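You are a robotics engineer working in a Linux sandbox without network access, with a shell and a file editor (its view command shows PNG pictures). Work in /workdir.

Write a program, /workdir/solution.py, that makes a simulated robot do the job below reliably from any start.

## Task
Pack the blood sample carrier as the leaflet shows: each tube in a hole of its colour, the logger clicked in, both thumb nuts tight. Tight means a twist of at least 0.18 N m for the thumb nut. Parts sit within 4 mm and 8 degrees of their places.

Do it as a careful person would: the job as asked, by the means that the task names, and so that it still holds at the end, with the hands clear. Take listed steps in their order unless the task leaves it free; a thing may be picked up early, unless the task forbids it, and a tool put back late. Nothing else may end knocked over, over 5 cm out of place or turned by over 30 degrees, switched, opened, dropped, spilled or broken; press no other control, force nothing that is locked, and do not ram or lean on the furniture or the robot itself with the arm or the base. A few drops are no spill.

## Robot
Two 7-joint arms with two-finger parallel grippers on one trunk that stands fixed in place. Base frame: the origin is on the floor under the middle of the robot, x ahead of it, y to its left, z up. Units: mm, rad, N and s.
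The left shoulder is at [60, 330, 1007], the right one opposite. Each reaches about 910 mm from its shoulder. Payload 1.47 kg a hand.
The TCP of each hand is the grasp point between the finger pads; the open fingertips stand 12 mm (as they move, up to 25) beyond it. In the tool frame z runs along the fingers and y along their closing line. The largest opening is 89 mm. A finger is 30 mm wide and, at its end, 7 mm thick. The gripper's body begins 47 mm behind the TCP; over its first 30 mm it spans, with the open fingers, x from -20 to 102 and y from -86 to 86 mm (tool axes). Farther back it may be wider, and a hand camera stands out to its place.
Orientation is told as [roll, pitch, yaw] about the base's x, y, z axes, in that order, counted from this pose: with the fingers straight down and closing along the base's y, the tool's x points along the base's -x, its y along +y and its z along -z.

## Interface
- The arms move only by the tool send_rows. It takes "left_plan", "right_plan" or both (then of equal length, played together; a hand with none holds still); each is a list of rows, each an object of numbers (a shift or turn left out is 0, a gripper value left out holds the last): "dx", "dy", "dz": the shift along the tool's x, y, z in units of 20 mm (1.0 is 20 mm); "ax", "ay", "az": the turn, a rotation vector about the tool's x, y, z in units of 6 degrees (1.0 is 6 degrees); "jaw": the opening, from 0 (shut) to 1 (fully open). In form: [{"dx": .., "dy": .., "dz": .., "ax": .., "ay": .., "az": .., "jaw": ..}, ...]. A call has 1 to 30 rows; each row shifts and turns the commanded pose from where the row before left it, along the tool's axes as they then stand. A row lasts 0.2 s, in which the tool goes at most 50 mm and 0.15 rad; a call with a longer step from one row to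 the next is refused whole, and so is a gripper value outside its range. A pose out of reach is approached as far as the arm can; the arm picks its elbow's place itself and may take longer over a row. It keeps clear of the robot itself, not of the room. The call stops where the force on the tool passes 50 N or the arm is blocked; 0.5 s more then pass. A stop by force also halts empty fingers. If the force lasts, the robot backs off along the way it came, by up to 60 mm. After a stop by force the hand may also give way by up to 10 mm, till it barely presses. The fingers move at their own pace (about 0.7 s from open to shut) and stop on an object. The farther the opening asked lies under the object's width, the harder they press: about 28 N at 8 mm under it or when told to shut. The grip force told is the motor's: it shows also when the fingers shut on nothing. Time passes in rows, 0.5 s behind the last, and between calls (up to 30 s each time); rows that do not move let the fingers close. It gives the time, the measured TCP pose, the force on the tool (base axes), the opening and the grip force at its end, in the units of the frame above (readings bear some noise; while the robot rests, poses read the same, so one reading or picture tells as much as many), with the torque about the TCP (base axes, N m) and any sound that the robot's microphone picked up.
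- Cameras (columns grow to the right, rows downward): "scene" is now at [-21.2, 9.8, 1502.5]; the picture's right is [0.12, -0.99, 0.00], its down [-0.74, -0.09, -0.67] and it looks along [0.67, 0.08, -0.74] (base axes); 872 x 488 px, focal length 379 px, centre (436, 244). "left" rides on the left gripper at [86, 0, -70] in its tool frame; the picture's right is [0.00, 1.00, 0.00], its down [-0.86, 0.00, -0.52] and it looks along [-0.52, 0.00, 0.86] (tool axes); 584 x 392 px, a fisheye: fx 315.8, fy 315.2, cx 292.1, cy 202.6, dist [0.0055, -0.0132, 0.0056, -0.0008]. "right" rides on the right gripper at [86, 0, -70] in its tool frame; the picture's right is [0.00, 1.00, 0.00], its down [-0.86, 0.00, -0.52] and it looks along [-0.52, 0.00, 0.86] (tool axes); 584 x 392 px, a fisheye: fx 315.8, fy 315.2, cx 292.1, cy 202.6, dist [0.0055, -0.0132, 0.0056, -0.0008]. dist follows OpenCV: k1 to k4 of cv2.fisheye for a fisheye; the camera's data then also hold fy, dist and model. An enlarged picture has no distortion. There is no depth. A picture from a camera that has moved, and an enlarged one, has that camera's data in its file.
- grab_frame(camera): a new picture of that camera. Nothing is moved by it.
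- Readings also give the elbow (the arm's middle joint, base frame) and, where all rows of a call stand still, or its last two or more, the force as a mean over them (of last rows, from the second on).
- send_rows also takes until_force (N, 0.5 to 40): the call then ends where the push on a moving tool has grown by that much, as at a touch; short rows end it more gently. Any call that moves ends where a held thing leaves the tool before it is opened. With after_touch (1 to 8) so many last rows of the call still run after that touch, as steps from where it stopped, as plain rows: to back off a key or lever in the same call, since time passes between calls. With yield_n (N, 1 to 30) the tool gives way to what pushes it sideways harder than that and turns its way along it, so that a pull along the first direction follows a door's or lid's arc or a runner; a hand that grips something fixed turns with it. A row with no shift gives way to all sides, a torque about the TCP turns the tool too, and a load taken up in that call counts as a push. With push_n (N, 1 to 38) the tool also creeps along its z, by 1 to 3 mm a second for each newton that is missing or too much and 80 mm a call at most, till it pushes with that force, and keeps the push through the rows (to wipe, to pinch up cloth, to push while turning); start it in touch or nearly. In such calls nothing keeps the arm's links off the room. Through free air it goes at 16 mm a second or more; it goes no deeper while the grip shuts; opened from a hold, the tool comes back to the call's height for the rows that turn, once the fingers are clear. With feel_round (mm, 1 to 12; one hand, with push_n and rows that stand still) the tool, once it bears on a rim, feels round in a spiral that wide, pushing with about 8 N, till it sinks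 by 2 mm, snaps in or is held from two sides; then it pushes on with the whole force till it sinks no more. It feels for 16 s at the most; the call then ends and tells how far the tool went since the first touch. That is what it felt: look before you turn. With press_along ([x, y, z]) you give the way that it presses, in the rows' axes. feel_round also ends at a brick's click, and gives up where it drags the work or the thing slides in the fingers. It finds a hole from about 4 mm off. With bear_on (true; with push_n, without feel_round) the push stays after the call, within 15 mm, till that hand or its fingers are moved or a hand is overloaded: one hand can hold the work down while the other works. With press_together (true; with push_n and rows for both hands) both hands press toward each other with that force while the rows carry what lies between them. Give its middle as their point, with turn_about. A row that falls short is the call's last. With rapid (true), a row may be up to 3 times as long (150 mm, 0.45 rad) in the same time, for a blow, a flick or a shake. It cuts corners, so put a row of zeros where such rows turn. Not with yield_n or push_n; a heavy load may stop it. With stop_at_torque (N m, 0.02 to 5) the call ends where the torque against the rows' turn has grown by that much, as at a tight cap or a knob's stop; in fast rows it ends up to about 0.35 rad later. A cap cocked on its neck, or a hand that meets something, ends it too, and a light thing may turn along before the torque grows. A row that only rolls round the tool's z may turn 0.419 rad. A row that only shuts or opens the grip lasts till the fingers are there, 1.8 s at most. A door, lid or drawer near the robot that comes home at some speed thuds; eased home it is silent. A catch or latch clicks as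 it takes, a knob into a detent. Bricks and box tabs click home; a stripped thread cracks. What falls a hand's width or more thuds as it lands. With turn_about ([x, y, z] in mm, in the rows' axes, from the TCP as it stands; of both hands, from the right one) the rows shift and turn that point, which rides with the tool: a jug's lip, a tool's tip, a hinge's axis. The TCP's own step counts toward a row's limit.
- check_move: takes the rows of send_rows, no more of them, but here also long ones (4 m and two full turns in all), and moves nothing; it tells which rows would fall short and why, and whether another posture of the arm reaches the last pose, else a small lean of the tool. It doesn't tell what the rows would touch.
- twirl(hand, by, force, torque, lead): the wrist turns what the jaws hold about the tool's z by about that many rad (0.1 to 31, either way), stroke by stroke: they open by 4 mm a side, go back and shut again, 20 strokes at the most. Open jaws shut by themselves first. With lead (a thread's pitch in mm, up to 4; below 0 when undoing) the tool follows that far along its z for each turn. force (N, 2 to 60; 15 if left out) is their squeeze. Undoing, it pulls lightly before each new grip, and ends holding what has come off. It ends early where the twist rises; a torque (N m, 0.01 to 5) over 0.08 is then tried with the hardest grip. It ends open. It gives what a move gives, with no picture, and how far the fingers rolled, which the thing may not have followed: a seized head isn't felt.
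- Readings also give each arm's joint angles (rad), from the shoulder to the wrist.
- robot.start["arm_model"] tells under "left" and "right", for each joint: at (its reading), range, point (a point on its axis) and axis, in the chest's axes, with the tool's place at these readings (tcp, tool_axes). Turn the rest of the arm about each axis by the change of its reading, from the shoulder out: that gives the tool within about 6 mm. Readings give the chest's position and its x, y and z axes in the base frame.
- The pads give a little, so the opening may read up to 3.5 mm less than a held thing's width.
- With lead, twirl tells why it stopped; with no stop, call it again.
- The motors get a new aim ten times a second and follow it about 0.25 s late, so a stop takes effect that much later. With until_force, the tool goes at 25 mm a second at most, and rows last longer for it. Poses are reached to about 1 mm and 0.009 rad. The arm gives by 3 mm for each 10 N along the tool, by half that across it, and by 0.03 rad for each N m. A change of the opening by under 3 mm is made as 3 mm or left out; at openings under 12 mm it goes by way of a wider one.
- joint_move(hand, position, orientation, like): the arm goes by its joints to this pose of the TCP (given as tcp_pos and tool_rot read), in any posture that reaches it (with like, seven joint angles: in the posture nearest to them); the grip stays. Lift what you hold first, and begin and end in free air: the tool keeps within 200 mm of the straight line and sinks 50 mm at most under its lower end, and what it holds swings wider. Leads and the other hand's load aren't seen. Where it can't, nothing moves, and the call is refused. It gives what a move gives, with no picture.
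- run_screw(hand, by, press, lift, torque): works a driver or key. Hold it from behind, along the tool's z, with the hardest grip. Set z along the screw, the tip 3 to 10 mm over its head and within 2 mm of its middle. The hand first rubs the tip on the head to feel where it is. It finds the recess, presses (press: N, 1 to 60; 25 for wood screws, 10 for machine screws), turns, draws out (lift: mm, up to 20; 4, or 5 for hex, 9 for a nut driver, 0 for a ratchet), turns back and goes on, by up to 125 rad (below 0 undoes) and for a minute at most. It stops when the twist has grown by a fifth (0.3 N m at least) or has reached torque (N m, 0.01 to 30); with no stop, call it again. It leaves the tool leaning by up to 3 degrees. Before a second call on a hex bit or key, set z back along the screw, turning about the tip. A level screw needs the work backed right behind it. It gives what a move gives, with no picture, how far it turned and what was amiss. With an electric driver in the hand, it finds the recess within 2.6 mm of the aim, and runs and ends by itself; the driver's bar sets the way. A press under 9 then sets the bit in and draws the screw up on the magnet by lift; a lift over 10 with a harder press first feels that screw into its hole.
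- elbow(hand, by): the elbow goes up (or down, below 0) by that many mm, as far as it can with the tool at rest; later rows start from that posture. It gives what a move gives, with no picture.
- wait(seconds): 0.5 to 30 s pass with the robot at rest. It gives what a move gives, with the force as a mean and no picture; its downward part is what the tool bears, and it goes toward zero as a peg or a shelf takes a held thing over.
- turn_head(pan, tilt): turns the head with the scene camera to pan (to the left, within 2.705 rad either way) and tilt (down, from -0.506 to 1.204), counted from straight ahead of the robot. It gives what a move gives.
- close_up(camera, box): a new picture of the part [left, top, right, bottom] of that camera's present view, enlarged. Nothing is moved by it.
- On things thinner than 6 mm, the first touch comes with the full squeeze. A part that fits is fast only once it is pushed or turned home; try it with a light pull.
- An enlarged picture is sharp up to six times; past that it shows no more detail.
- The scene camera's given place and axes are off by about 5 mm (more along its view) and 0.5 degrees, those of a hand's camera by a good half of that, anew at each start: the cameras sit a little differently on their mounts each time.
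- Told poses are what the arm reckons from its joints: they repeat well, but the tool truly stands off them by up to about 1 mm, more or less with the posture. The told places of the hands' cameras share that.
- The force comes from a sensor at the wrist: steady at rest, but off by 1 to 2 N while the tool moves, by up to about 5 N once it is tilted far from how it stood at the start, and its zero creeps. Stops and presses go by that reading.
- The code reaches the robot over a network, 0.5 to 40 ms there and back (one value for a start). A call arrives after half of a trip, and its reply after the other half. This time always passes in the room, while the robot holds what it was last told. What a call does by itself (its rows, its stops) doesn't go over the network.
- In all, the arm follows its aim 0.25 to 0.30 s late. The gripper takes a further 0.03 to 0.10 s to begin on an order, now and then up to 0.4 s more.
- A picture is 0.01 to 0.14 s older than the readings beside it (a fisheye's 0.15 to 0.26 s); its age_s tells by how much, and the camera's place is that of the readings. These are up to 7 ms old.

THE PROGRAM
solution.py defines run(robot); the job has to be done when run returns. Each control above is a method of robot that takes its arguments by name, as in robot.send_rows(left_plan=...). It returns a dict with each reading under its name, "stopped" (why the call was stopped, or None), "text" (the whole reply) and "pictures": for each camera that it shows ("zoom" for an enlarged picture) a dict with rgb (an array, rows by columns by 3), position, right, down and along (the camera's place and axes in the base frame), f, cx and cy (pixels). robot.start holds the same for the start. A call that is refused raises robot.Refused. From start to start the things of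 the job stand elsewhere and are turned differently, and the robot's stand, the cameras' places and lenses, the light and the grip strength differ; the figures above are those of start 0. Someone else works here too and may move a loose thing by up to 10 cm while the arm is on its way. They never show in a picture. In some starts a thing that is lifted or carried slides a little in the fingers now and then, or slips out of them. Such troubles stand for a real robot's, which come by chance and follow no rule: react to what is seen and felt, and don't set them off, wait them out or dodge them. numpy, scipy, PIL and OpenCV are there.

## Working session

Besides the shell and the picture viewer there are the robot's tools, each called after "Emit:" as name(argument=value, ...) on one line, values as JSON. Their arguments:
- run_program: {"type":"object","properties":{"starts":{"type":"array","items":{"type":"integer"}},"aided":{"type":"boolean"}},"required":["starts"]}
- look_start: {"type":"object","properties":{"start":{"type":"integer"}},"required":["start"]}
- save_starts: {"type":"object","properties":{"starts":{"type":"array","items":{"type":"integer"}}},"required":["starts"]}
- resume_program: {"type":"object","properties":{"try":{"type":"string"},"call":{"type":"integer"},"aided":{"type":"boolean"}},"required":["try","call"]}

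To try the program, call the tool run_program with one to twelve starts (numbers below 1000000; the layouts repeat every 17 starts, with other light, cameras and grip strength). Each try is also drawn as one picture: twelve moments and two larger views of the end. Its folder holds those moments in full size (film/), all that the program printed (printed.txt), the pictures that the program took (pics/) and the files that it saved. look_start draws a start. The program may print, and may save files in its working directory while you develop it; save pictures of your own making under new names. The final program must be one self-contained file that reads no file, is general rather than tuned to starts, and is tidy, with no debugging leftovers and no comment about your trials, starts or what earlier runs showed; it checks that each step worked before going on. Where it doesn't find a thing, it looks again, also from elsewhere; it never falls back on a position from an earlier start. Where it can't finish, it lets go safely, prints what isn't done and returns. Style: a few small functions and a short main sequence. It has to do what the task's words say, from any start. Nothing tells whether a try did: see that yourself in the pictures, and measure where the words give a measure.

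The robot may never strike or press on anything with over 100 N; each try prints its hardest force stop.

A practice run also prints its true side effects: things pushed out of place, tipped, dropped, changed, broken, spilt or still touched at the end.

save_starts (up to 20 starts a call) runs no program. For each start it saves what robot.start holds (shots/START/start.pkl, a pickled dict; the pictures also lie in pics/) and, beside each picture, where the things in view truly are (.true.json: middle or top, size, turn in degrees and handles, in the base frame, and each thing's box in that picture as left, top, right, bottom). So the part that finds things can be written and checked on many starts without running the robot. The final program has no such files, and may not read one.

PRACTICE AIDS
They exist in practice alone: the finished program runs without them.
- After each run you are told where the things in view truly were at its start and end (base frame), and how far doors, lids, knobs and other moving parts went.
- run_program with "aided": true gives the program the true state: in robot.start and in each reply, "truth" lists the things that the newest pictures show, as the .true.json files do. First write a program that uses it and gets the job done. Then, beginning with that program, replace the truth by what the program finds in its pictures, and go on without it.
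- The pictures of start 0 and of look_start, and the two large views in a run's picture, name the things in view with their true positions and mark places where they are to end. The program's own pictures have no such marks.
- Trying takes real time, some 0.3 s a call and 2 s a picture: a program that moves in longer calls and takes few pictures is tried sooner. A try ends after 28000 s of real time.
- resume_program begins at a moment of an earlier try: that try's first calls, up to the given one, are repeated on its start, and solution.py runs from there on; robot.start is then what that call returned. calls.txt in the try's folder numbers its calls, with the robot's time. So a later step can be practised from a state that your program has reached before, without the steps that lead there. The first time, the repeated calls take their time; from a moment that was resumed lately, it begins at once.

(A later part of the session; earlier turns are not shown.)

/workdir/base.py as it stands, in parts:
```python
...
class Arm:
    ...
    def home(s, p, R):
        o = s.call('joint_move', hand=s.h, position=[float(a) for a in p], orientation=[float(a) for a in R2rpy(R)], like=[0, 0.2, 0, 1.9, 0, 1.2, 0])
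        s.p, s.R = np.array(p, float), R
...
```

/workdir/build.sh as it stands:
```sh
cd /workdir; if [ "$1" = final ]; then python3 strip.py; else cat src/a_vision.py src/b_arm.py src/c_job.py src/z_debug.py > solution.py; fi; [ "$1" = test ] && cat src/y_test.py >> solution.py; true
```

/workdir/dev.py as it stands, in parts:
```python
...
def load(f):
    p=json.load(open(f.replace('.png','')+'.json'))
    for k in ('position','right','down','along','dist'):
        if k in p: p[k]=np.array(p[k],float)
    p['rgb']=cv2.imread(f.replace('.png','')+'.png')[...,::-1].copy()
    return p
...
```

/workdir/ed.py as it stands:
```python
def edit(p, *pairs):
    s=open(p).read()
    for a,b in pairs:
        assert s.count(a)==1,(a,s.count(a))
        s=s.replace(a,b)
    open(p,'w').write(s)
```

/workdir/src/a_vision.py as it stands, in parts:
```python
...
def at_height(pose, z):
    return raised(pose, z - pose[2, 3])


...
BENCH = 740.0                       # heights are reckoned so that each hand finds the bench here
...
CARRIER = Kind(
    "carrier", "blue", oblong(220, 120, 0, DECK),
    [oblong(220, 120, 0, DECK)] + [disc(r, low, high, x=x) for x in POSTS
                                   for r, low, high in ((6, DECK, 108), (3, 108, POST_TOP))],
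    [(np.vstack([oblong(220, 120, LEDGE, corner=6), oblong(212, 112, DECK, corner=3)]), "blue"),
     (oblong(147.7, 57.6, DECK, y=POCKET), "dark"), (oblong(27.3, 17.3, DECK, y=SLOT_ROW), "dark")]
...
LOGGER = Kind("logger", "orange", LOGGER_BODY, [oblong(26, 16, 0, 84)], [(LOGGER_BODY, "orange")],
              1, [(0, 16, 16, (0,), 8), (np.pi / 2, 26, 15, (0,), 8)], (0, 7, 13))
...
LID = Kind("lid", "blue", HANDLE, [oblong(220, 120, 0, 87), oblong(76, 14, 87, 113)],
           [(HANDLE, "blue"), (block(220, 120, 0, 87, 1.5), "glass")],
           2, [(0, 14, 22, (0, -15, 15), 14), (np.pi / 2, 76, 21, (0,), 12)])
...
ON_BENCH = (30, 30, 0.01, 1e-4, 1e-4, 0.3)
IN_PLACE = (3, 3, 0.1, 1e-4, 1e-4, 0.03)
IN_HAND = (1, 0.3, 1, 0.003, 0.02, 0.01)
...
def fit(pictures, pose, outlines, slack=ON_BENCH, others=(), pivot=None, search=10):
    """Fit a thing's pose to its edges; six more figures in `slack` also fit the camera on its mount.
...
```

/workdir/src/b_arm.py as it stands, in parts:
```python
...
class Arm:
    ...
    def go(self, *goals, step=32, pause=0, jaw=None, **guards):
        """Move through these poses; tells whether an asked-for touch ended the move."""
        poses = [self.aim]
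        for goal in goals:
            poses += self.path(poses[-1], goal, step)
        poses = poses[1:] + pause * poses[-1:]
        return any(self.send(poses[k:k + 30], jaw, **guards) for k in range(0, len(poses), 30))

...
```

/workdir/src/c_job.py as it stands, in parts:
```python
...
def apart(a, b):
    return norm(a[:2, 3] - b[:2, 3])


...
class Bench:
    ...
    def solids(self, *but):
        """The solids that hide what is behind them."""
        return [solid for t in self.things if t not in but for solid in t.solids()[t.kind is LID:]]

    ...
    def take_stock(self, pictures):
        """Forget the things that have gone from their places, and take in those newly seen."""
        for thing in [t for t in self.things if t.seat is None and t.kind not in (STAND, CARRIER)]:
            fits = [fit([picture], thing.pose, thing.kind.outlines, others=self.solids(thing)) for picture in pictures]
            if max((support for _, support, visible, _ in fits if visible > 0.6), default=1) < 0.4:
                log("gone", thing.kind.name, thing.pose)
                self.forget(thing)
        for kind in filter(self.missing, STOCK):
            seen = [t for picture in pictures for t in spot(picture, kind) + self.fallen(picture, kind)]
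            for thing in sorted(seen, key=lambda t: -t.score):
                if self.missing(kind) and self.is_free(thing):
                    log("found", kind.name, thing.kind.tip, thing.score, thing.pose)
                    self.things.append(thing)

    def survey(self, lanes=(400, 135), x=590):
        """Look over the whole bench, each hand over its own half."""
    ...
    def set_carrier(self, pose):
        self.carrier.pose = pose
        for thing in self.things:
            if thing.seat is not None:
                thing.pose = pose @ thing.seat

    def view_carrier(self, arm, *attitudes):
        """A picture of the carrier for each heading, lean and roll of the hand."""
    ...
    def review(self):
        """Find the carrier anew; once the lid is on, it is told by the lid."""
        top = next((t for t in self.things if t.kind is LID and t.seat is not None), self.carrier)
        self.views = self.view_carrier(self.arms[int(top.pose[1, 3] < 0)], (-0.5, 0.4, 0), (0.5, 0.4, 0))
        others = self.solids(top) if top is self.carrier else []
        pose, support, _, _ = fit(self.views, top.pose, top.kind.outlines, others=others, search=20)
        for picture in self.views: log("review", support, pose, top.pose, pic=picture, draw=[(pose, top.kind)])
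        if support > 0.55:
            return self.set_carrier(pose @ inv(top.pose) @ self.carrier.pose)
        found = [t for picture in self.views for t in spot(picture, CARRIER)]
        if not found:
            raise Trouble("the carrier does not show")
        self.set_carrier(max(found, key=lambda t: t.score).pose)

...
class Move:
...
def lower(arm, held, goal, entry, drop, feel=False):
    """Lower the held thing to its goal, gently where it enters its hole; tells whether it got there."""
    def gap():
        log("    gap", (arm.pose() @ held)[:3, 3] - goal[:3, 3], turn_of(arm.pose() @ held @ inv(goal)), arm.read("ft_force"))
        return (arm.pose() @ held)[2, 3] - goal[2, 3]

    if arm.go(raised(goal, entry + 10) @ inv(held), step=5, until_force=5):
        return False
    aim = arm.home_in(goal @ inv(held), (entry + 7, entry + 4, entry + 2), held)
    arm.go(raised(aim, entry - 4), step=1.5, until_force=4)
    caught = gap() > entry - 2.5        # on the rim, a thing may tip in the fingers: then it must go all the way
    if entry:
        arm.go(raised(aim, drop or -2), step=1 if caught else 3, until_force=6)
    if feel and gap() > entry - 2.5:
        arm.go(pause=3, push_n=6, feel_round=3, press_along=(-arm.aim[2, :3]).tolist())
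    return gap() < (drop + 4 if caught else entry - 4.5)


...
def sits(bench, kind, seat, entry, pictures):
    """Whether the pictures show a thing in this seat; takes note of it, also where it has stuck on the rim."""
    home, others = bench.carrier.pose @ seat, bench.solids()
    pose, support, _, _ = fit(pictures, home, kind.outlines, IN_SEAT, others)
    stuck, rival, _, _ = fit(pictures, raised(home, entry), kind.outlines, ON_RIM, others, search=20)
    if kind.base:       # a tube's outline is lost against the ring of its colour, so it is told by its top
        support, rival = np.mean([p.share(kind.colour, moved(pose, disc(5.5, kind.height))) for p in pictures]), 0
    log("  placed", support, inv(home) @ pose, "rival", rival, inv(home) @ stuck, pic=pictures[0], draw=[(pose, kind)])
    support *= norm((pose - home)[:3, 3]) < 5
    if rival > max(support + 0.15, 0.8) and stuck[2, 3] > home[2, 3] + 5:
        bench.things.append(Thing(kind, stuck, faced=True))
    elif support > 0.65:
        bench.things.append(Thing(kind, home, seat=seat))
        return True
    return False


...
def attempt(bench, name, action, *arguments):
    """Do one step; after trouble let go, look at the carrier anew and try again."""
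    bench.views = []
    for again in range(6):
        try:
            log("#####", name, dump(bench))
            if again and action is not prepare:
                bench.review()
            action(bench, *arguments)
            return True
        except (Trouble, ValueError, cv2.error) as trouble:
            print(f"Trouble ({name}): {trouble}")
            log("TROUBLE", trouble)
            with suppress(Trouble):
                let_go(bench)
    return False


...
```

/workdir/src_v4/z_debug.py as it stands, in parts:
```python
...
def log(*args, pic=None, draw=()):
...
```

```bash
cd /workdir && python3 - <<'E'
from ed import edit
edit('src/c_job.py',
('''            if max((support for _, support, visible, _ in fits if visible > 0.6), default=1) < 0.4:
''','''            there = [support > 0.6 and apart(pose, thing.pose) < 6 for pose, support, visible, _ in fits if visible > 0.6]
            if there and not any(there):
'''),
('''        """Find the carrier anew; once the lid is on, it is told by the lid."""
        top = next((t for t in self.things if t.kind is LID and t.seat is not None), self.carrier)
        self.views = self.view_carrier(self.arms[int(top.pose[1, 3] < 0)], (-0.5, 0.4, 0), (0.5, 0.4, 0))
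        others = self.solids(top) if top is self.carrier else []
        pose, support, _, _ = fit(self.views, top.pose, top.kind.outlines, others=others, search=20)
        for picture in self.views: log("review", support, pose, top.pose, pic=picture, draw=[(pose, top.kind)])
        if support > 0.55:
            return self.set_carrier(pose @ inv(top.pose) @ self.carrier.pose)
        found''','''        """Find the carrier anew; where the lid is on it, it is told by the lid."""
        self.views = self.view_carrier(self.arms[int(self.carrier.pose[1, 3] < 0)], (-0.5, 0.4, 0), (0.5, 0.4, 0))
        lid = next((t.pose for t in self.things if t.kind is LID), self.lost.get(LID.name))
        marks = [(LID, lid, [])] if lid is not None and apart(lid, self.carrier.pose) < 20 else []
        for kind, old, others in marks + [(CARRIER, self.carrier.pose, self.solids(self.carrier))]:
            pose, support, _, _ = fit(self.views, old, kind.outlines, ANY_LEVEL, others, search=20)
            for picture in self.views: log("review", support, pose, old, pic=picture, draw=[(pose, kind)])
            if support > 0.55:
                return self.set_carrier(at_height(pose @ inv(old) @ self.carrier.pose, BENCH))
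        found'''),
('''    if feel and gap() > entry - 2.5:
        arm.go(pause=3, push_n=6, feel_round=3, press_along=(-arm.aim[2, :3]).tolist())
    return gap() < (drop + 4 if caught else entry - 4.5)
''','''    if feel and gap() > entry - 3.5:
        arm.go(pause=3, push_n=6, feel_round=3, press_along=(-arm.aim[2, :3]).tolist())
    return gap() < (entry - 3.5 if feel else drop + 4 if caught else entry - 4.5)
'''),
('''    home, others = bench.carrier.pose @ seat, bench.solids()
''','''    home, others = bench.carrier.pose @ seat, bench.solids()
    level = home[2, 3] + (5 if kind is LOGGER else 3)       # the logger stands proud till it is clicked in
'''),
('''    support *= norm((pose - home)[:3, 3]) < 5
    if rival > max(support + 0.15, 0.8) and stuck[2, 3] > home[2, 3] + 5:
''','''    support *= apart(pose, home) < 5 and pose[2, 3] < level
    if rival > max(support + 0.15, 0.8) and stuck[2, 3] > level:
'''),
('''                bench.review()
''','''                bench.review()
                bench.survey()
'''),
("look at the carrier anew and try again","look at the carrier and the bench anew, and try again"),
)
edit('src/a_vision.py',
('''IN_PLACE = (3,''','''ANY_LEVEL = (30, 30, 3, 1e-4, 1e-4, 0.3)
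IN_PLACE = (3,'''))
E
grep "#####" runs/058_start144/log.txt | tail -6; grep "#####" runs/058_start149/log.txt | tail -7;  python3 - <<'E'
import pickle,numpy as np
d=pickle.load(open('/workdir/runs/058_start144/state548.pkl','rb'))
print([(k,p[:3,3].round(1),s is None) for k,p,s,f in d['things'] if k in('lid','carrier')])
E
```

```text
##### put on the lid 516 
##### put on the lid 548 
##### put on the lid 558 
##### put on the lid 568 
##### put on the lid 691 
##### put on the lid 705 
##### put in a cool pack 355 
##### put in a cool pack 387 
##### put in a cool pack 400 
##### put in a cool pack 421 
##### put in a cool pack 442 
##### put in a cool pack 463 
##### put in a cool pack 484 
[('carrier', array([611.5, -95.8, 740. ]), True), ('lid', array([612.2, -94.1, 771.1]), True)]
```

```bash
cd /workdir && ls && wc -l src/*.py && cat build.sh && cat src/c_job.py
```

```text
base.py
build.sh
carr.pkl
crop.py
dev.py
dropt.py
ed.py
fitdev.py
g1.py
g2.py
g3.py
handview.py
kin.py
lay.png
lay.py
lay.txt
log.txt
m.png
m2.png
mont.py
p3a.txt
p3b.txt
pics
rep.sh
resume.py
runs
shots
solution.py
spy.txt
src
src_v1
src_v2
src_v3
src_v4
start0
strip.py
   348 src/a_vision.py
   237 src/b_arm.py
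   630 src/c_job.py
    22 src/col.py
    11 src/dbg.py
    32 src/ld.py
   184 src/phys.py
    97 src/plan0.py
    18 src/plan1.py
    27 src/plan2.py
    49 src/plan3.py
    11 src/showbad.py
     8 src/stats.py
    15 src/t2.py
    25 src/t3.py
    13 src/t4.py
    33 src/t_sits.py
    28 src/t_sits2.py
    23 src/t_spot.py
    28 src/y_test.py
    86 src/z_debug.py
  1925 total
cd /workdir; if [ "$1" = final ]; then python3 strip.py; else cat src/a_vision.py src/b_arm.py src/c_job.py src/z_debug.py > solution.py; fi; [ "$1" = test ] && cat src/y_test.py >> solution.py; true


# ---------------------------------------------------------------- the bench

def leaflet_points(pictures):
    """Points all over the leaflet, which leans back from a straight foot and runs out of the pictures' top."""
    lids, foot = [solid for p in pictures for lid in spot(p, LID) for solid in lid.solids()], []
    for picture in pictures:
        for blob in picture.blobs("white", picture.cover(lids) > 0, 3):
            if blob[:, 0, 1].min() < 3 and cv2.contourArea(blob) > 1200:
                rim = picture.ground(blob[:, 0], BENCH)
                lanes = np.round(rim[:, 1] / 12)
                foot += [rim[lanes == lane][rim[lanes == lane, 0].argmin()] for lane in np.unique(lanes)]
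    if len(foot) < 12:
        return np.zeros((0, 3))
    x, y, _ = np.transpose(foot)
    lines = product(range(len(x)), np.arange(-0.6, 0.6, 0.02))
    on_line = max((abs(x - x[k] - slope * (y - y[k])) < 5 for k, slope in lines), key=np.sum)
    line, margin = np.polyfit(y[on_line], x[on_line], 1), max(LEAFLET_WIDTH - np.ptp(y[on_line]), 10)
    return np.array([(np.polyval(line, lane) + 0.2 * z, lane, BENCH + z) for z in range(0, 300, 12)
                     for lane in np.arange(y[on_line].min() - margin, y[on_line].max() + margin, 12)])


def apart(a, b):
    return norm(a[:2, 3] - b[:2, 3])


def inside(points, position):
    """How far a position lies inside the ground plan of these points."""
    return cv2.pointPolygonTest(cv2.convexHull(np.float32(points[:, :2])), position[:2].tolist(), True)


class Bench:
    """What is known of the things on the bench, and the looking that keeps it true."""

    def __init__(self, robot):
        self.arms = [Arm(robot, "left"), Arm(robot, "right")]
        self.things, self.carrier, self.carrying = [], None, None
        self.lost = {}          # by name, where the last thing that was lost from sight had stood
        self.views = []         # pictures of the carrier, taken since the present step met trouble
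        self.leaflet, self.extent = np.zeros((0, 3)), np.zeros((0, 3))

    def loose(self, kind):
        return [t for t in self.things if t.kind is kind and t.seat is None]

    def missing(self, kind):
        return STOCK[kind] - sum(t.kind.name == kind.name for t in self.things)

    def forget(self, thing):
        self.things.remove(thing)
        self.lost[thing.kind.name] = thing.pose

    def solids(self, *but):
        """The solids that hide what is behind them."""
        return [solid for t in self.things if t not in but for solid in t.solids()[t.kind is LID:]]

    def points(self, *but):
        return np.vstack([t.points() for t in self.things if t not in but] + [self.leaflet])

    def ceiling(self):
        """The height at which things are carried over all the others."""
        return max([BENCH + POST_TOP] + [solid[:, 2].max() for solid in self.solids()]) + 10

    def rise(self, arm, height=0):
        arm.go(raised(arm.aim, max(max(self.ceiling(), height) - lowest(arm.aim, arm.read("width")), 0)))

    def park(self, arm):
        if not np.allclose(arm.aim, arm.rest, atol=5):
            self.rise(arm)
            arm.go(arm.rest)

    def travel(self, arm, *goals, **options):
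        """Move one arm over the things, with the other one out of its way."""
        self.park(self.arms[arm is self.arms[0]])
        self.rise(arm)
        if abs(arm.read("joint angles")[2]) > 1.5:
            log("unfold", np.array(arm.read("joint angles")))
            arm.unfold()
        arm.go(*goals, **options)

    def is_free(self, thing):
        """Whether a thing seen could truly stand there: not in the leaflet, not in another thing."""
        beside = self.leaflet[abs(self.leaflet[:, 1] - thing.pose[1, 3]) < 12]
        return beside[:, 0].min(initial=np.inf) > thing.pose[0, 3] and not any(
            inside(other.solids()[0], thing.pose[:3, 3]) > -5
            for other in self.things if other.kind is not STAND or not thing.kind.base)

    def fallen(self, picture, kind):
        """Things of this kind that lie in the picture; the foot is the end nearer to where one stood."""
        if kind not in LYING or kind.name not in self.lost:
            return []
        things, stood = [t for t in spot(picture, LYING[kind], self.solids()) if t.score > 0.4], self.lost[kind.name]
        for thing in things:
            thing.pose = min(thing.pose, thing.pose @ thing.kind.about_face, key=lambda pose: apart(pose, stood))
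        return things

    def take_stock(self, pictures):
        """Forget the things that have gone from their places, and take in those newly seen."""
        for thing in [t for t in self.things if t.seat is None and t.kind not in (STAND, CARRIER)]:
            fits = [fit([picture], thing.pose, thing.kind.outlines, others=self.solids(thing)) for picture in pictures]
            there = [support > 0.6 and apart(pose, thing.pose) < 6 for pose, support, visible, _ in fits if visible > 0.6]
            if there and not any(there):
                log("gone", thing.kind.name, thing.pose)
                self.forget(thing)
        for kind in filter(self.missing, STOCK):
            seen = [t for picture in pictures for t in spot(picture, kind) + self.fallen(picture, kind)]
            for thing in sorted(seen, key=lambda t: -t.score):
                if self.missing(kind) and self.is_free(thing):
                    log("found", kind.name, thing.kind.tip, thing.score, thing.pose)
                    self.things.append(thing)

    def survey(self, lanes=(400, 135), x=590):
        """Look over the whole bench, each hand over its own half."""
        pictures = []
        for arm, y in product(self.arms, lanes):
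            self.travel(arm, frame(x, y * arm.side, 1160) @ tool(0, 0.36), jaw=89)
            pictures.append(arm.look(FAR_VIEW))
        if not len(self.leaflet):
            self.leaflet = leaflet_points(pictures)
            for arm in self.arms:
                arm.keep_off = self.leaflet
        self.take_stock(pictures)
        for picture in pictures: log("survey", pic=picture, draw=[(t.pose, t.kind) for t in self.things])
        self.extent = np.vstack([self.extent] + [t.solids()[0] for t in self.things])
        tubes = np.array([t.pose[:2, 3] for t in self.things if t.kind.base and t.seat is None])
        if len(tubes) == 8:
            x, y = np.linalg.svd(tubes - tubes.mean(0))[2][0]
            self.things = [t for t in self.things if t.kind is not STAND]
            self.things.append(Thing(STAND, frame(*tubes.mean(0), BENCH, np.arctan2(y, x))))

    def find(self, *kinds):
        """Looks over the bench, then from other places, till all things of these kinds are known."""
        for view in (((400, 135), 590), ((520, 280, 20), 640), ((280, 0), 500)):
            if any(map(self.missing, kinds)):
                self.survey(*view)
        found = self.loose(LYING.get(kinds[0])) or self.loose(kinds[0])
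        if not found:
            raise Trouble(f"no {kinds[0].name} found")
        return found

    def set_carrier(self, pose):
        self.carrier.pose = pose
        for thing in self.things:
            if thing.seat is not None:
                thing.pose = pose @ thing.seat

    def view_carrier(self, arm, *attitudes):
        """A picture of the carrier for each heading, lean and roll of the hand."""
        pictures = []
        for heading, lean, roll in attitudes:
            attitude = tool(heading - 0.3 * arm.side, lean) @ frame(yaw=roll)
            self.travel(arm, arm.viewpoint(self.carrier.pose[:3, 3] + (0, 0, DECK), self.distance(), attitude), jaw=89)
            pictures.append(arm.look(FAR_VIEW))
        return pictures

    def distance(self):
        return 330 + self.ceiling() - (BENCH + POST_TOP + 10)

    def review(self):
        """Find the carrier anew; where the lid is on it, it is told by the lid."""
        self.views = self.view_carrier(self.arms[int(self.carrier.pose[1, 3] < 0)], (-0.5, 0.4, 0), (0.5, 0.4, 0))
        lid = next((t.pose for t in self.things if t.kind is LID), self.lost.get(LID.name))
        marks = [(LID, lid, [])] if lid is not None and apart(lid, self.carrier.pose) < 20 else []
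        for kind, old, others in marks + [(CARRIER, self.carrier.pose, self.solids(self.carrier))]:
            pose, support, _, _ = fit(self.views, old, kind.outlines, ANY_LEVEL, others, search=20)
            for picture in self.views: log("review", support, pose, old, pic=picture, draw=[(pose, kind)])
            if support > 0.55:
                return self.set_carrier(at_height(pose @ inv(old) @ self.carrier.pose, BENCH))
        found = [t for picture in self.views for t in spot(picture, CARRIER)]
        if not found:
            raise Trouble("the carrier does not show")
        self.set_carrier(max(found, key=lambda t: t.score).pose)

    def calibrate(self, arm, first):
        """Find how the hand's camera truly sits, from several views of the carrier that both arms then agree on."""
        pictures = self.view_carrier(arm, (0, 0.5, 0), (-0.6, 0.5, -1.3), (0, 0.8, 0), (0.6, 0.5, 1.3))
        others = self.solids(self.carrier)
        pose, support, _, mount = fit(pictures, self.carrier.pose, CARRIER.outlines, WITH_CAMERA, others, search=20)
        log("calibrated", arm.name, support, mount[:3, 3], turn_of(mount), pose)
        if support < 0.6:
            raise Trouble("the carrier does not show clearly")
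        if first:
            self.set_carrier(at_height(pose, BENCH))
        offset = (self.carrier.pose - pose)[:3, 3]
        arm.mount, arm.offset, arm.aim = arm.mount @ mount, arm.offset + offset, frame(*offset) @ arm.aim

    def face(self, logger):
        """Find out on which side the logger has its display."""
        views, attitudes = [], ((0, 0.9), (np.pi, -0.25))
        for arm, side, askew, (flip, lean) in product(self.arms, (1, -1), (0, 0.4, -0.4, 0.8, -0.8), attitudes):
            x, y = side * logger.pose[:2, 1]
            view = arm.viewpoint(logger.pose[:3, 3] + (0, 0, 70), 280, tool(np.arctan2(y, x) + askew + flip, lean))
            if clearance(view, 89, self.leaflet) > 15:
                views.append((arm.strain(view) + abs(askew), arm, view, side))
        for _, arm, view, side in sorted(views, key=lambda v: v[0])[:3]:
            self.travel(arm, view)
            picture = arm.look(FAR_VIEW)
            pose, support, _, _ = fit([picture], logger.pose, LOGGER.outlines, others=self.solids(logger))
            patches = (np.array(list(product(range(-7, 8), [-8 * side], zs))) for zs in (range(69, 77), range(56, 63)))
            display, body = (picture.share("orange", moved(pose, patch)) for patch in patches)
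            log("face", support, display, body, pic=picture, draw=[(pose, LOGGER)])
            if support > 0.6 and body > 0.8:
                logger.pose, logger.faced = pose @ frame(yaw=np.pi * ((display < 0.5) != (side > 0))), True
                return
        self.forget(logger)
        raise Trouble("the logger's display does not show")


# ---------------------------------------------------------------- planning moves

@dataclass(eq=False)
class Move:
    cost: float
    arm: Arm
    grip: Grip
    thing: Thing
    start: np.ndarray           # the thing's poses, turned so that the grip fits them
    goal: np.ndarray
    drop: float
    held: np.ndarray = None     # its pose in the hand


def stances(bench, kind, pose, points, ways, drops=(0,)):
    """Those of the ways (arm, grip) that work at this pose, each with its stance."""
    points, ceiling = points[norm(points[:, :2] - pose[:2, 3], axis=1) < 350], bench.ceiling()
    found = {way: stance(way[0], kind, way[1], pose, points, ceiling, drops) for way in ways}
    return {way: found[way] for way in found if found[way]}


def best_move(thing, starts, ends):
    return min((Move(way[1].cost + starts[way][0] + cost, *way, thing, starts[way][1], goal, drop)
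                for way, (cost, goal, drop) in ends.items() if way in starts), key=lambda move: move.cost, default=None)


def direct(bench, thing, goal, points):
    """The best move that brings the thing to the goal in one grip, or None."""
    starts = stances(bench, thing.kind, thing.pose, points, product(bench.arms, grips(thing.kind)))
    return best_move(thing, starts, stances(bench, thing.kind, goal, points, starts, thing.kind.drops))


def free_spots(bench, thing, goal, points, tip=0.0):
    """Poses on the bench that keep the thing, tipped by this much, clear of these points; the handiest first."""
    kind, tree, spots = thing.kind, cKDTree(points[:, :2]), []
    yaws = np.arange(0, 2 * np.pi / kind.turns, np.pi / 4)
    for x, y, yaw in product(range(520, 760, 20), range(-400, 401, 20), yaws):
        pose = frame(x, y, BENCH, yaw) @ motion([0, 0, 0, 0, -tip, 0])
        room = tree.query(moved(pose, kind.skin[::7])[:, :2])[0].min()
        if room > 18 and inside(bench.extent, (pose @ kind.centre)[:3, 3]) > 14:
            spots.append((1500 / room + apart(pose, goal) / 10 + apart(pose, thing.pose) / 20 + x / 10, pose))
    return [pose for _, pose in sorted(spots, key=lambda s: s[0])[:80]]


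def detour(bench, thing, goal, later):
    """The best move to a free spot from which the goal can be reached, then among the points `later`."""
    kind, points = thing.kind, bench.points(thing)
    ways = list(product(bench.arms, grips(kind)))
    starts, ends = stances(bench, kind, thing.pose, points, ways), stances(bench, kind, goal, later, ways, kind.drops)
    options = []
    for rank, pose in enumerate(free_spots(bench, thing, goal, np.vstack([points, later]))):
        move = best_move(thing, starts, stances(bench, kind, pose, points, starts)) if len(options) < 12 else None
        if move and (onward := best_move(thing, stances(bench, kind, pose, later, ends), ends)):
            options.append((move.cost + onward.cost + rank / 10, move))
    if not options:
        raise Trouble(f"no hand can bring the {kind.name} to its place")
    return min(options, key=lambda option: option[0])[1]


# ---------------------------------------------------------------- moving things
< truncated lines 329-390 >
...ed(aim, entry - 4), step=1.5, until_force=4)
    caught = gap() > entry - 2.5        # on the rim, a thing may tip in the fingers: then it must go all the way
    if entry:
        arm.go(raised(aim, drop or -2), step=1 if caught else 3, until_force=6)
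    if feel and gap() > entry - 3.5:
        arm.go(pause=3, push_n=6, feel_round=3, press_along=(-arm.aim[2, :3]).tolist())
    return gap() < (entry - 3.5 if feel else drop + 4 if caught else entry - 4.5)


def release(bench, move, pose):
    """Open the fingers and draw them up along the thing's sides."""
    arm, thing = move.arm, move.thing
    arm.jaw(move.grip.opening)
    bench.carrying, arm.load = None, np.zeros((0, 3))
    thing.pose = bench.lost[thing.kind.name] = pose
    up = arm.aim[2, :3] * (1, 0, 1)
    arm.go(arm.aim @ frame(*25 * up / norm(up)), step=8)
    bench.rise(arm, thing.points()[:, 2].max() + 10)


def set_down(bench, move, pose):
    """Put the held thing on the bench or back in its stand."""
    arm, held = move.arm, move.held
    arm.go(*(at_height(place, bench.ceiling()) @ inv(held) for place in (arm.aim @ held, pose)))
    lower(arm, held, pose, 30 if move.thing.kind.base else 0, 0)
    release(bench, move, pose)
    bench.things.append(move.thing)


def insert(bench, move, entry):
    """Put the held thing in its seat in the carrier, which it enters `entry` mm above it."""
    arm, kind, seat = move.arm, move.thing.kind, inv(bench.carrier.pose) @ move.goal
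    tops = [t.pose[2, 3] + t.kind.height for t in bench.things if t.seat is not None and kind is not NUT]
    hover = bench.ceiling() if kind is LID else max(tops + [move.goal[2, 3] + entry]) + 12
    arm.go(at_height(move.goal, bench.ceiling()) @ inv(move.held))
    nudges = 3 * [(0, 0)] + [(1, 0), (-0.5, 0.9), (-0.5, -0.9), (-1.6, 0), (0.8, 1.4), (0.8, -1.4)]
    for k, (x, y) in enumerate(nudges):
        arm.go(at_height(bench.carrier.pose @ seat, hover) @ inv(move.held), step=15)
        held = move.held if k == 1 else measure(bench, arm, kind, move.held)
        goal = frame(x, y) @ bench.carrier.pose @ seat
        arm.go(at_height(goal, hover) @ inv(held))
        if lower(arm, held, goal, entry, move.drop, feel=kind is NUT):
            return release(bench, move, bench.carrier.pose @ seat)
    raise Trouble(f"the {kind.name} does not go in")


def sits(bench, kind, seat, entry, pictures):
    """Whether the pictures show a thing in this seat; takes note of it, also where it has stuck on the rim."""
    home, others = bench.carrier.pose @ seat, bench.solids()
    level = home[2, 3] + (5 if kind is LOGGER else 3)       # the logger stands proud till it is clicked in
    pose, support, _, _ = fit(pictures, home, kind.outlines, IN_SEAT, others)
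    stuck, rival, _, _ = fit(pictures, raised(home, entry), kind.outlines, ON_RIM, others, search=20)
    if kind.base:       # a tube's outline is lost against the ring of its colour, so it is told by its top
        support, rival = np.mean([p.share(kind.colour, moved(pose, disc(5.5, kind.height))) for p in pictures]), 0
    log("  placed", support, inv(home) @ pose, "rival", rival, inv(home) @ stuck, pic=pictures[0], draw=[(pose, kind)])
    support *= apart(pose, home) < 5 and pose[2, 3] < level
    if rival > max(support + 0.15, 0.8) and stuck[2, 3] > level:
        bench.things.append(Thing(kind, stuck, faced=True))
    elif support > 0.65:
        bench.things.append(Thing(kind, home, seat=seat))
        return True
    return False


def stand_up(bench, thing):
    """Tip a fallen thing on to its foot at a free spot, or first lay it so that a hand can do that."""
    points, ways = bench.points(thing), list(product(bench.arms, grips(thing.kind)))
    goals = [(cost, goal) for pose in free_spots(bench, thing, thing.pose, points, thing.kind.tip)
             for cost, goal, _ in stances(bench, thing.kind, pose, points, ways).values()]
    if not goals:
        raise Trouble(f"no room to stand the {thing.kind.name} up")
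    goal = min(goals, key=lambda option: option[0])[1]
    move = direct(bench, thing, goal, points) or detour(bench, thing, goal, points)
    log("recover", move.goal, goal)
    pick(bench, move)
    set_down(bench, move, move.goal)
    if np.allclose(move.goal, goal):
        bench.forget(thing)


def pack(bench, kind, seat, entry):
    """Bring a loose thing of this kind to its seat, by way of a free spot if one grip cannot do it."""
    if bench.views and bench.missing(kind) and sits(bench, kind, seat, entry, bench.views):
        return
    for _ in range(5):
        things, goal = bench.find(kind), bench.carrier.pose @ seat
        things = [thing for thing in things if apart(thing.pose, goal) < 20] or things      # one stuck on the rim first
        if things[0].kind.tip:
            stand_up(bench, things[0])
            continue
        if kind is LOGGER and not things[0].faced:
            bench.face(things[0])
        moves = [move for thing in things if (move := direct(bench, thing, goal, bench.points(thing)))]
        if moves:
            move = min(moves, key=lambda m: m.cost)
            pick(bench, move)
            insert(bench, move, entry)
            if sits(bench, kind, seat, entry, [move.arm.look(NEAR_VIEW)]):
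                return
            raise Trouble(f"the {kind.name} does not show in its seat")
        move = detour(bench, things[0], goal, bench.points(things[0]))
        log("detour", move.goal)
        pick(bench, move)
        set_down(bench, move, move.goal)
    raise Trouble(f"the {kind.name} stays out of reach")


def free_nuts(bench):
    """Move out those nuts that could not be taken to both posts once the lid is on."""
    closed = [Thing(LID, bench.carrier.pose @ frame(z=LEDGE)), bench.carrier] + bench.loose(STAND)
    later = np.vstack([t.points() for t in closed] + [bench.leaflet])
    for nut, x in zip(sorted(bench.find(NUT), key=lambda t: (inv(bench.carrier.pose) @ t.pose)[0, 3]), POSTS):
        goal = bench.carrier.pose @ frame(x, 0, THREAD_TOP)
        ways = stances(bench, NUT, nut.pose, later, product(bench.arms, grips(NUT)))
        if all(grip.cost + cost > 4 for (_, grip), (cost, _, _) in ways.items()):
            move = detour(bench, nut, goal, later)
            log("detour", move.goal)
            pick(bench, move)
            set_down(bench, move, move.goal)


# ---------------------------------------------------------------- pressing and screwing

def press_pose(bench):
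    """An arm, and its pose with the shut fingers on the logger's top."""
    logger = next(t for t in bench.things if t.kind is LOGGER)
    top, points, options = moved(logger.pose, np.array([0, 0, LOGGER.height])), bench.points(logger), []
    for arm, heading, lean in product(bench.arms, np.radians(np.arange(-90, 91, 15)), np.radians(np.arange(0, 46, 5))):
        hand = frame(*top) @ tool(heading, lean) @ frame(15 * (lean > 0), 0, -fingertip(0))
        if arm.stretch(raised(hand, 45)) < FULL_STRETCH and (gap := clearance(raised(hand, -2), 0, points)) > 1.5:
            options.append((lean + 0.5 / gap + 0.1 * abs(arm.bearing(hand)[1]), arm, hand))
    if not options:
        raise Trouble("no hand can press on the logger")
    return min(options, key=lambda option: option[0])[1:]


def click_home(bench):
    """Press the logger down till it clicks."""
    arm, hand = press_pose(bench)
    bench.travel(arm, raised(hand, bench.ceiling() - lowest(hand, 0)), jaw=0)
    for force in (18, 26):
        arm.go(raised(hand, 12), step=15)
        arm.go(raised(hand, -1.6 * force), step=2, until_force=force)
        log("pressed", (arm.pose() - hand)[:3, 3], arm.read("ft_force"), arm.reading.get("heard"), hand)
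        if any("snap" in a.sounds for a in bench.arms):
            return bench.rise(arm)
    raise Trouble("the logger has not clicked")


def stroke(bench, nut):
    """The arm, the grip and the headings for the longest clockwise stroke on a nut."""
    points, options = bench.points(nut), []
    for arm, grip in product(bench.arms, grips(NUT)):
        facing, run = arm.bearing(frame(*nut.pose[:3, 3]) @ tool(0, 0))[0], []
        for heading in facing + np.linspace(1.6, -1.6, 27):
            hand = frame(*nut.pose[:3, 3], heading) @ grip.pose
            clear = clearance(raised(hand, THREAD_FOOT - nut.seat[2, 3]), grip.opening, points) > 2.5
            run = run + [heading] if clear and arm.stretch(raised(hand, 25)) < FULL_STRETCH - 5 else []
            if len(run) > 5:
                options.append((grip.cost + 25 / len(run), arm, grip, run))
    if not options:
        raise Trouble("no hand can turn the thumb nut")
    return min(options, key=lambda option: option[0])[1:]


def over_nut(bench, arm, grip, nut, heading):
    """Look at the nut on its post and bring the open fingers round it; gives the post's axis as the arm meets it."""
    hand = frame(*nut.pose[:3, 3], heading) @ grip.pose
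    bench.travel(arm, raised(hand, bench.ceiling() - nut.pose[2, 3]), jaw=grip.opening + 10)
    arm.go(raised(hand, 24), step=10)
    picture = arm.look(NEAR_VIEW)
    pose, support, _, _ = fit([picture], nut.pose, NUT.outlines, ON_POST, search=40)
    log("  nut", support, pose, nut.pose, pic=picture, draw=[(pose, NUT)])
    if support < 0.5:
        raise Trouble("the thumb nut does not show on its post")
    aim = arm.home_in(frame(*pose[:3, 3], heading) @ grip.pose, (24, 21, 18))
    if arm.go(aim, step=4, until_force=5, jaw=grip.opening):
        raise Trouble("the fingers met something at the thumb nut")
    return (aim @ inv(grip.pose))[:2, 3]


def screw_down(bench, x):
    """Run the nut down its post in light strokes, then tighten it step by step with a hard grip."""
    nut = next(t for t in bench.things if t.kind is NUT and t.seat is not None and abs(t.seat[0, 3] - x) < 1)
    arm, grip, headings = stroke(bench, nut)
    log("stroke", arm.name, np.degrees(np.arccos(-grip.pose[2, 2])), np.degrees(headings[0]), np.degrees(headings[-1]))
    axis = over_nut(bench, arm, grip, nut, np.mean(headings))

    def level(heading):
        return max(nut.seat[2, 3] - (headings[0] - heading) * PITCH / (2 * np.pi), THREAD_FOOT)

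    def felt():
        """The sideways push, and the twist about the post."""
        push, lever = arm.read("ft_force"), (arm.pose()[:3, 3] - (*axis, 0)) / 1000
        return np.array([*push[:2], (arm.read("moment") + np.cross(lever, push))[2]])

    def turn(squeeze, count, rows):
        """One stroke; the axis then gives way to the push felt. Tells the twist that the nut bore at the end."""
        back = [*np.arange(sum(arm.bearing(arm.pose())), headings[0], 0.13), headings[0]]
        arm.send([frame(*axis, BENCH + nut.seat[2, 3], heading) @ grip.pose for heading in back])
        free = felt()
        if abs(arm.jaw(grip.width - squeeze) - grip.width) > 3.5:
            raise Trouble("the thumb nut is not in the grip")
        first = felt() - free
        for k in range(1, count, rows):
            arm.send([frame(*axis, BENCH + level(heading), heading) @ grip.pose for heading in headings[k:k + rows]])
            if (felt() - free)[2] > 0.32:
                break
        nut.seat, last = at_height(nut.seat, level(sum(arm.bearing(arm.pose())))), felt()
        bench.set_carrier(bench.carrier.pose)
        arm.jaw(grip.opening)
        last -= felt()      # the sensor's zero changes with the posture
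        axis[:] += 0.1 * (first + last)[:2].clip(-8, 8)
        log("  stroke", squeeze, last[2], nut.seat[2, 3], first[:2], last[:2], axis)
        return last[2]

    twist = 0
    for _ in range(80):
        snug = twist > 0.1 and nut.seat[2, 3] < THREAD_FOOT + 1.5
        twist = turn(grip.width, 6, 1) if snug else turn(6, len(headings), len(headings))
        if snug and twist > 0.25:
            return bench.rise(arm)
    raise Trouble("the thumb nut does not come tight")


# ---------------------------------------------------------------- the job

def let_go(bench):
    """Put back what is still held, or else lower it till it stands; then open the fingers and lift them."""
    move = bench.carrying
    if move and abs(move.arm.jaw(move.grip.width - 10) - move.grip.width) < 3.5:
        try:
            set_down(bench, move, move.start)
        except Trouble:
            sink = moved(move.arm.aim, move.arm.load)[:, 2].min(initial=move.arm.aim[2, 3]) - BENCH
            with suppress(Trouble):
                move.arm.go(raised(move.arm.aim, -sink * bool(bench.carrying)), step=4, until_force=4)
    bench.carrying = None
    for arm in bench.arms:
        arm.load = np.zeros((0, 3))
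        if arm.read("grip_force") > 5:
            arm.jaw(arm.read("width") + 8)
        bench.rise(arm)


def prepare(bench):
    """Find the carrier, calibrate both hands on it, then find everything else."""
    for arm in bench.arms:
        arm.unfold()
    bench.carrier = bench.find(CARRIER)[0]
    for arm in bench.arms[::-1]:
        bench.calibrate(arm, arm is bench.arms[-1])
    bench.things, bench.leaflet = [bench.carrier], np.zeros((0, 3))
    bench.find(*STOCK)


def steps():
    """The leaflet's steps: name, action and its arguments."""
    yield "look over the bench", prepare
    yield "make the thumb nuts reachable", free_nuts
    yield "put in the rack", pack, RACK, frame(0, POCKET, FLOOR), DECK - FLOOR
    for (colour, x), y in product(HOLE_COLUMNS.items(), HOLE_ROWS):
        yield f"put in a {colour} tube", pack, TUBES[colour], frame(x, POCKET + y, FLOOR + 8), 34
    for x in PACK_SLOTS:
        yield "put in a cool pack", pack, PACK, frame(x, SLOT_ROW, FLOOR), DECK - FLOOR
    yield "put in the logger", pack, LOGGER, frame(0, SLOT_ROW, FLOOR), DECK - FLOOR
    yield "click the logger in", click_home
    yield "put on the lid", pack, LID, frame(0, 0, LEDGE), 18
    for x in POSTS:
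        yield "put on a thumb nut", pack, NUT, frame(x, 0, THREAD_TOP), POST_TOP - THREAD_TOP
    for x in POSTS:
        yield "tighten a thumb nut", screw_down, x


def attempt(bench, name, action, *arguments):
    """Do one step; after trouble let go, look at the carrier and the bench anew, and try again."""
    bench.views = []
    for again in range(6):
        try:
            log("#####", name, dump(bench))
            if again and action is not prepare:
                bench.review()
                bench.survey()
            action(bench, *arguments)
            return True
        except (Trouble, ValueError, cv2.error) as trouble:
            print(f"Trouble ({name}): {trouble}")
            log("TROUBLE", trouble)
            with suppress(Trouble):
                let_go(bench)
    return False


def run(robot):
    bench, left = Bench(robot), list(steps())
    while left and attempt(bench, *left[0]):
        left.pop(0)
    for arm in bench.arms:
        with suppress(Trouble):
            bench.park(arm)
    print("Not done: " + "; ".join(step[0] for step in left) if left else "The carrier is packed.")
```

```bash
cd /workdir && sed -n 325,395p src/c_job.py; cat dropt.py; cat resume.py; cat rep.sh
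```

```text
        return (arm.pose() @ held)[2, 3] - goal[2, 3]

    if arm.go(raised(goal, entry + 10) @ inv(held), step=5, until_force=5):
        return False
    aim = arm.home_in(goal @ inv(held), (entry + 7, entry + 4, entry + 2), held)
    arm.go(raised(aim, entry - 4), step=1.5, until_force=4)
    caught = gap() > entry - 2.5        # on the rim, a thing may tip in the fingers: then it must go all the way
    if entry:
        arm.go(raised(aim, drop or -2), step=1 if caught else 3, until_force=6)
    if feel and gap() > entry - 3.5:
        arm.go(pause=3, push_n=6, feel_round=3, press_along=(-arm.aim[2, :3]).tolist())
    return gap() < (entry - 3.5 if feel else drop + 4 if caught else entry - 4.5)


def release(bench, move, pose):
    """Open the fingers and draw them up along the thing's sides."""
    arm, thing = move.arm, move.thing
    arm.jaw(move.grip.opening)
    bench.carrying, arm.load = None, np.zeros((0, 3))
    thing.pose = bench.lost[thing.kind.name] = pose
    up = arm.aim[2, :3] * (1, 0, 1)
    arm.go(arm.aim @ frame(*25 * up / norm(up)), step=8)
    bench.rise(arm, thing.points()[:, 2].max() + 10)


def set_down(bench, move, pose):
    """Put the held thing on the bench or back in its stand."""
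    arm, held = move.arm, move.held
    arm.go(*(at_height(place, bench.ceiling()) @ inv(held) for place in (arm.aim @ held, pose)))
    lower(arm, held, pose, 30 if move.thing.kind.base else 0, 0)
    release(bench, move, pose)
    bench.things.append(move.thing)


def insert(bench, move, entry):
    """Put the held thing in its seat in the carrier, which it enters `entry` mm above it."""
    arm, kind, seat = move.arm, move.thing.kind, inv(bench.carrier.pose) @ move.goal
    tops = [t.pose[2, 3] + t.kind.height for t in bench.things if t.seat is not None and kind is not NUT]
    hover = bench.ceiling() if kind is LID else max(tops + [move.goal[2, 3] + entry]) + 12
    arm.go(at_height(move.goal, bench.ceiling()) @ inv(move.held))
    nudges = 3 * [(0, 0)] + [(1, 0), (-0.5, 0.9), (-0.5, -0.9), (-1.6, 0), (0.8, 1.4), (0.8, -1.4)]
    for k, (x, y) in enumerate(nudges):
        arm.go(at_height(bench.carrier.pose @ seat, hover) @ inv(move.held), step=15)
        held = move.held if k == 1 else measure(bench, arm, kind, move.held)
        goal = frame(x, y) @ bench.carrier.pose @ seat
        arm.go(at_height(goal, hover) @ inv(held))
        if lower(arm, held, goal, entry, move.drop, feel=kind is NUT):
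            return release(bench, move, bench.carrier.pose @ seat)
    raise Trouble(f"the {kind.name} does not go in")


def sits(bench, kind, seat, entry, pictures):
    """Whether the pictures show a thing in this seat; takes note of it, also where it has stuck on the rim."""
    home, others = bench.carrier.pose @ seat, bench.solids()
    level = home[2, 3] + (5 if kind is LOGGER else 3)       # the logger stands proud till it is clicked in
    pose, support, _, _ = fit(pictures, home, kind.outlines, IN_SEAT, others)
    stuck, rival, _, _ = fit(pictures, raised(home, entry), kind.outlines, ON_RIM, others, search=20)
    if kind.base:       # a tube's outline is lost against the ring of its colour, so it is told by its top
        support, rival = np.mean([p.share(kind.colour, moved(pose, disc(5.5, kind.height))) for p in pictures]), 0
    log("  placed", support, inv(home) @ pose, "rival", rival, inv(home) @ stuck, pic=pictures[0], draw=[(pose, kind)])
    support *= apart(pose, home) < 5 and pose[2, 3] < level
    if rival > max(support + 0.15, 0.8) and stuck[2, 3] > level:
        bench.things.append(Thing(kind, stuck, faced=True))
    elif support > 0.65:
        bench.things.append(Thing(kind, home, seat=seat))
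        return True
    return False


def stand_up(bench, thing):
    """Tip a fallen thing on to its foot at a free spot, or first lay it so that a hand can do that."""
# python3 dropt.py RUN CALL FIRST_STEP N_STEPS 'python code run first'
import sys,base64,os
run,call,first,n=sys.argv[1],int(sys.argv[2]),int(sys.argv[3]),int(sys.argv[4])
blob=base64.b64encode(open(f'runs/{run}/state{call}.pkl','rb').read())
code=''.join('    '+l+'\n' for l in sys.argv[5].split('\n'))
open('src/y_test.py','w').write(f'''
def fumble(bench, kind, turn, height=15, which=0, to=None):
    thing = bench.loose(kind)[which]; pts = bench.points(thing)
    starts = stances(bench, kind, thing.pose, pts, product(bench.arms, grips(kind)))
    move = best_move(thing, starts, starts); pick(bench, move); arm = move.arm
    pose = arm.aim @ move.held
    if to is not None: pose = frame(to[0] - pose[0, 3], to[1] - pose[1, 3]) @ pose; arm.go(pose @ inv(move.held))
    pose = pose @ motion([0, 0, 0, *turn]); pose = raised(pose, BENCH + height - moved(pose, kind.skin)[:, 2].min())
    arm.go(at_height(pose, arm.aim[2, 3]) @ inv(move.held)); arm.go(pose @ inv(move.held), step=10)
    arm.jaw(move.grip.opening); arm.go(arm.aim @ frame(z=-40), step=5); bench.carrying = None; arm.load = np.zeros((0, 3)); bench.rise(arm)

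def topple(bench, kind, side, which=0, angle=None, lift=0):
    thing = bench.loose(kind)[which]; half = dict(rack=28, logger=8).get(kind.name, 10); angle = angle or (1.02 if kind is RACK else 0.5)
    goal = thing.pose @ frame(0, side * half) @ motion([0, 0, 0, -side * angle, 0, 0]) @ frame(0, -side * half)
    pts = bench.points(thing); goal = raised(goal, lift)
    ways = [w for w in product(bench.arms, grips(kind)) if kind is RACK or w[1].width > 22]
    st = dict((w, (0, thing.pose, 0)) for w in ways if w[0].strain(at_height(thing.pose, 876) @ w[1].pose) < 9 and clearance(thing.pose @ w[1].pose, w[1].opening, pts) > 3)
    en = dict((w, (0, goal, 0)) for w in st if w[0].stretch(at_height(goal, 876) @ w[1].pose) < 630 and clearance(goal @ w[1].pose, w[1].opening, pts) > 3 and lowest(goal @ w[1].pose, w[1].width) > 730)
    move = best_move(thing, st, en); log("topple", move.cost); pick(bench, move); set_down(bench, move, goal); bench.things.remove(thing)

def run(robot):
    bench = restore(_Counting(robot), {blob!r}, {call})
{code}
    for step in list(steps())[{first}:][:{n}]:
        if not attempt(bench, *step): break
    for arm in bench.arms: bench.park(arm)
''')
os.system('sh build.sh test')
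# python3 resume.py RUN CALL FIRST_STEP [N_STEPS]
import sys,base64,os
run,call,first=sys.argv[1],int(sys.argv[2]),int(sys.argv[3]); n=int(sys.argv[4]) if sys.argv[4:] else 99
blob=base64.b64encode(open(f'runs/{run}/state{call}.pkl','rb').read())
open('src/y_test.py','w').write(f'''
def run(robot):
    bench = restore(_Counting(robot), {blob!r}, {call})
    for step in list(steps())[{first}:][:{n}]:
        if not attempt(bench, *step): break
    for arm in bench.arms: bench.park(arm)
''')
os.system('sh build.sh test')
# brief report of a run's log
for d in "$@"; do echo "--- $d"; grep -h "TROUBLE\|detour\|face\|press\|>>\|real\|gone\|unfold\|^stroke\|tight\|^recover" runs/$d/log.txt | grep -v "^#####\|heard: snap" | cut -c1-${W:-170}; tail -3 runs/$d/printed.txt | grep -i "error"; done
```

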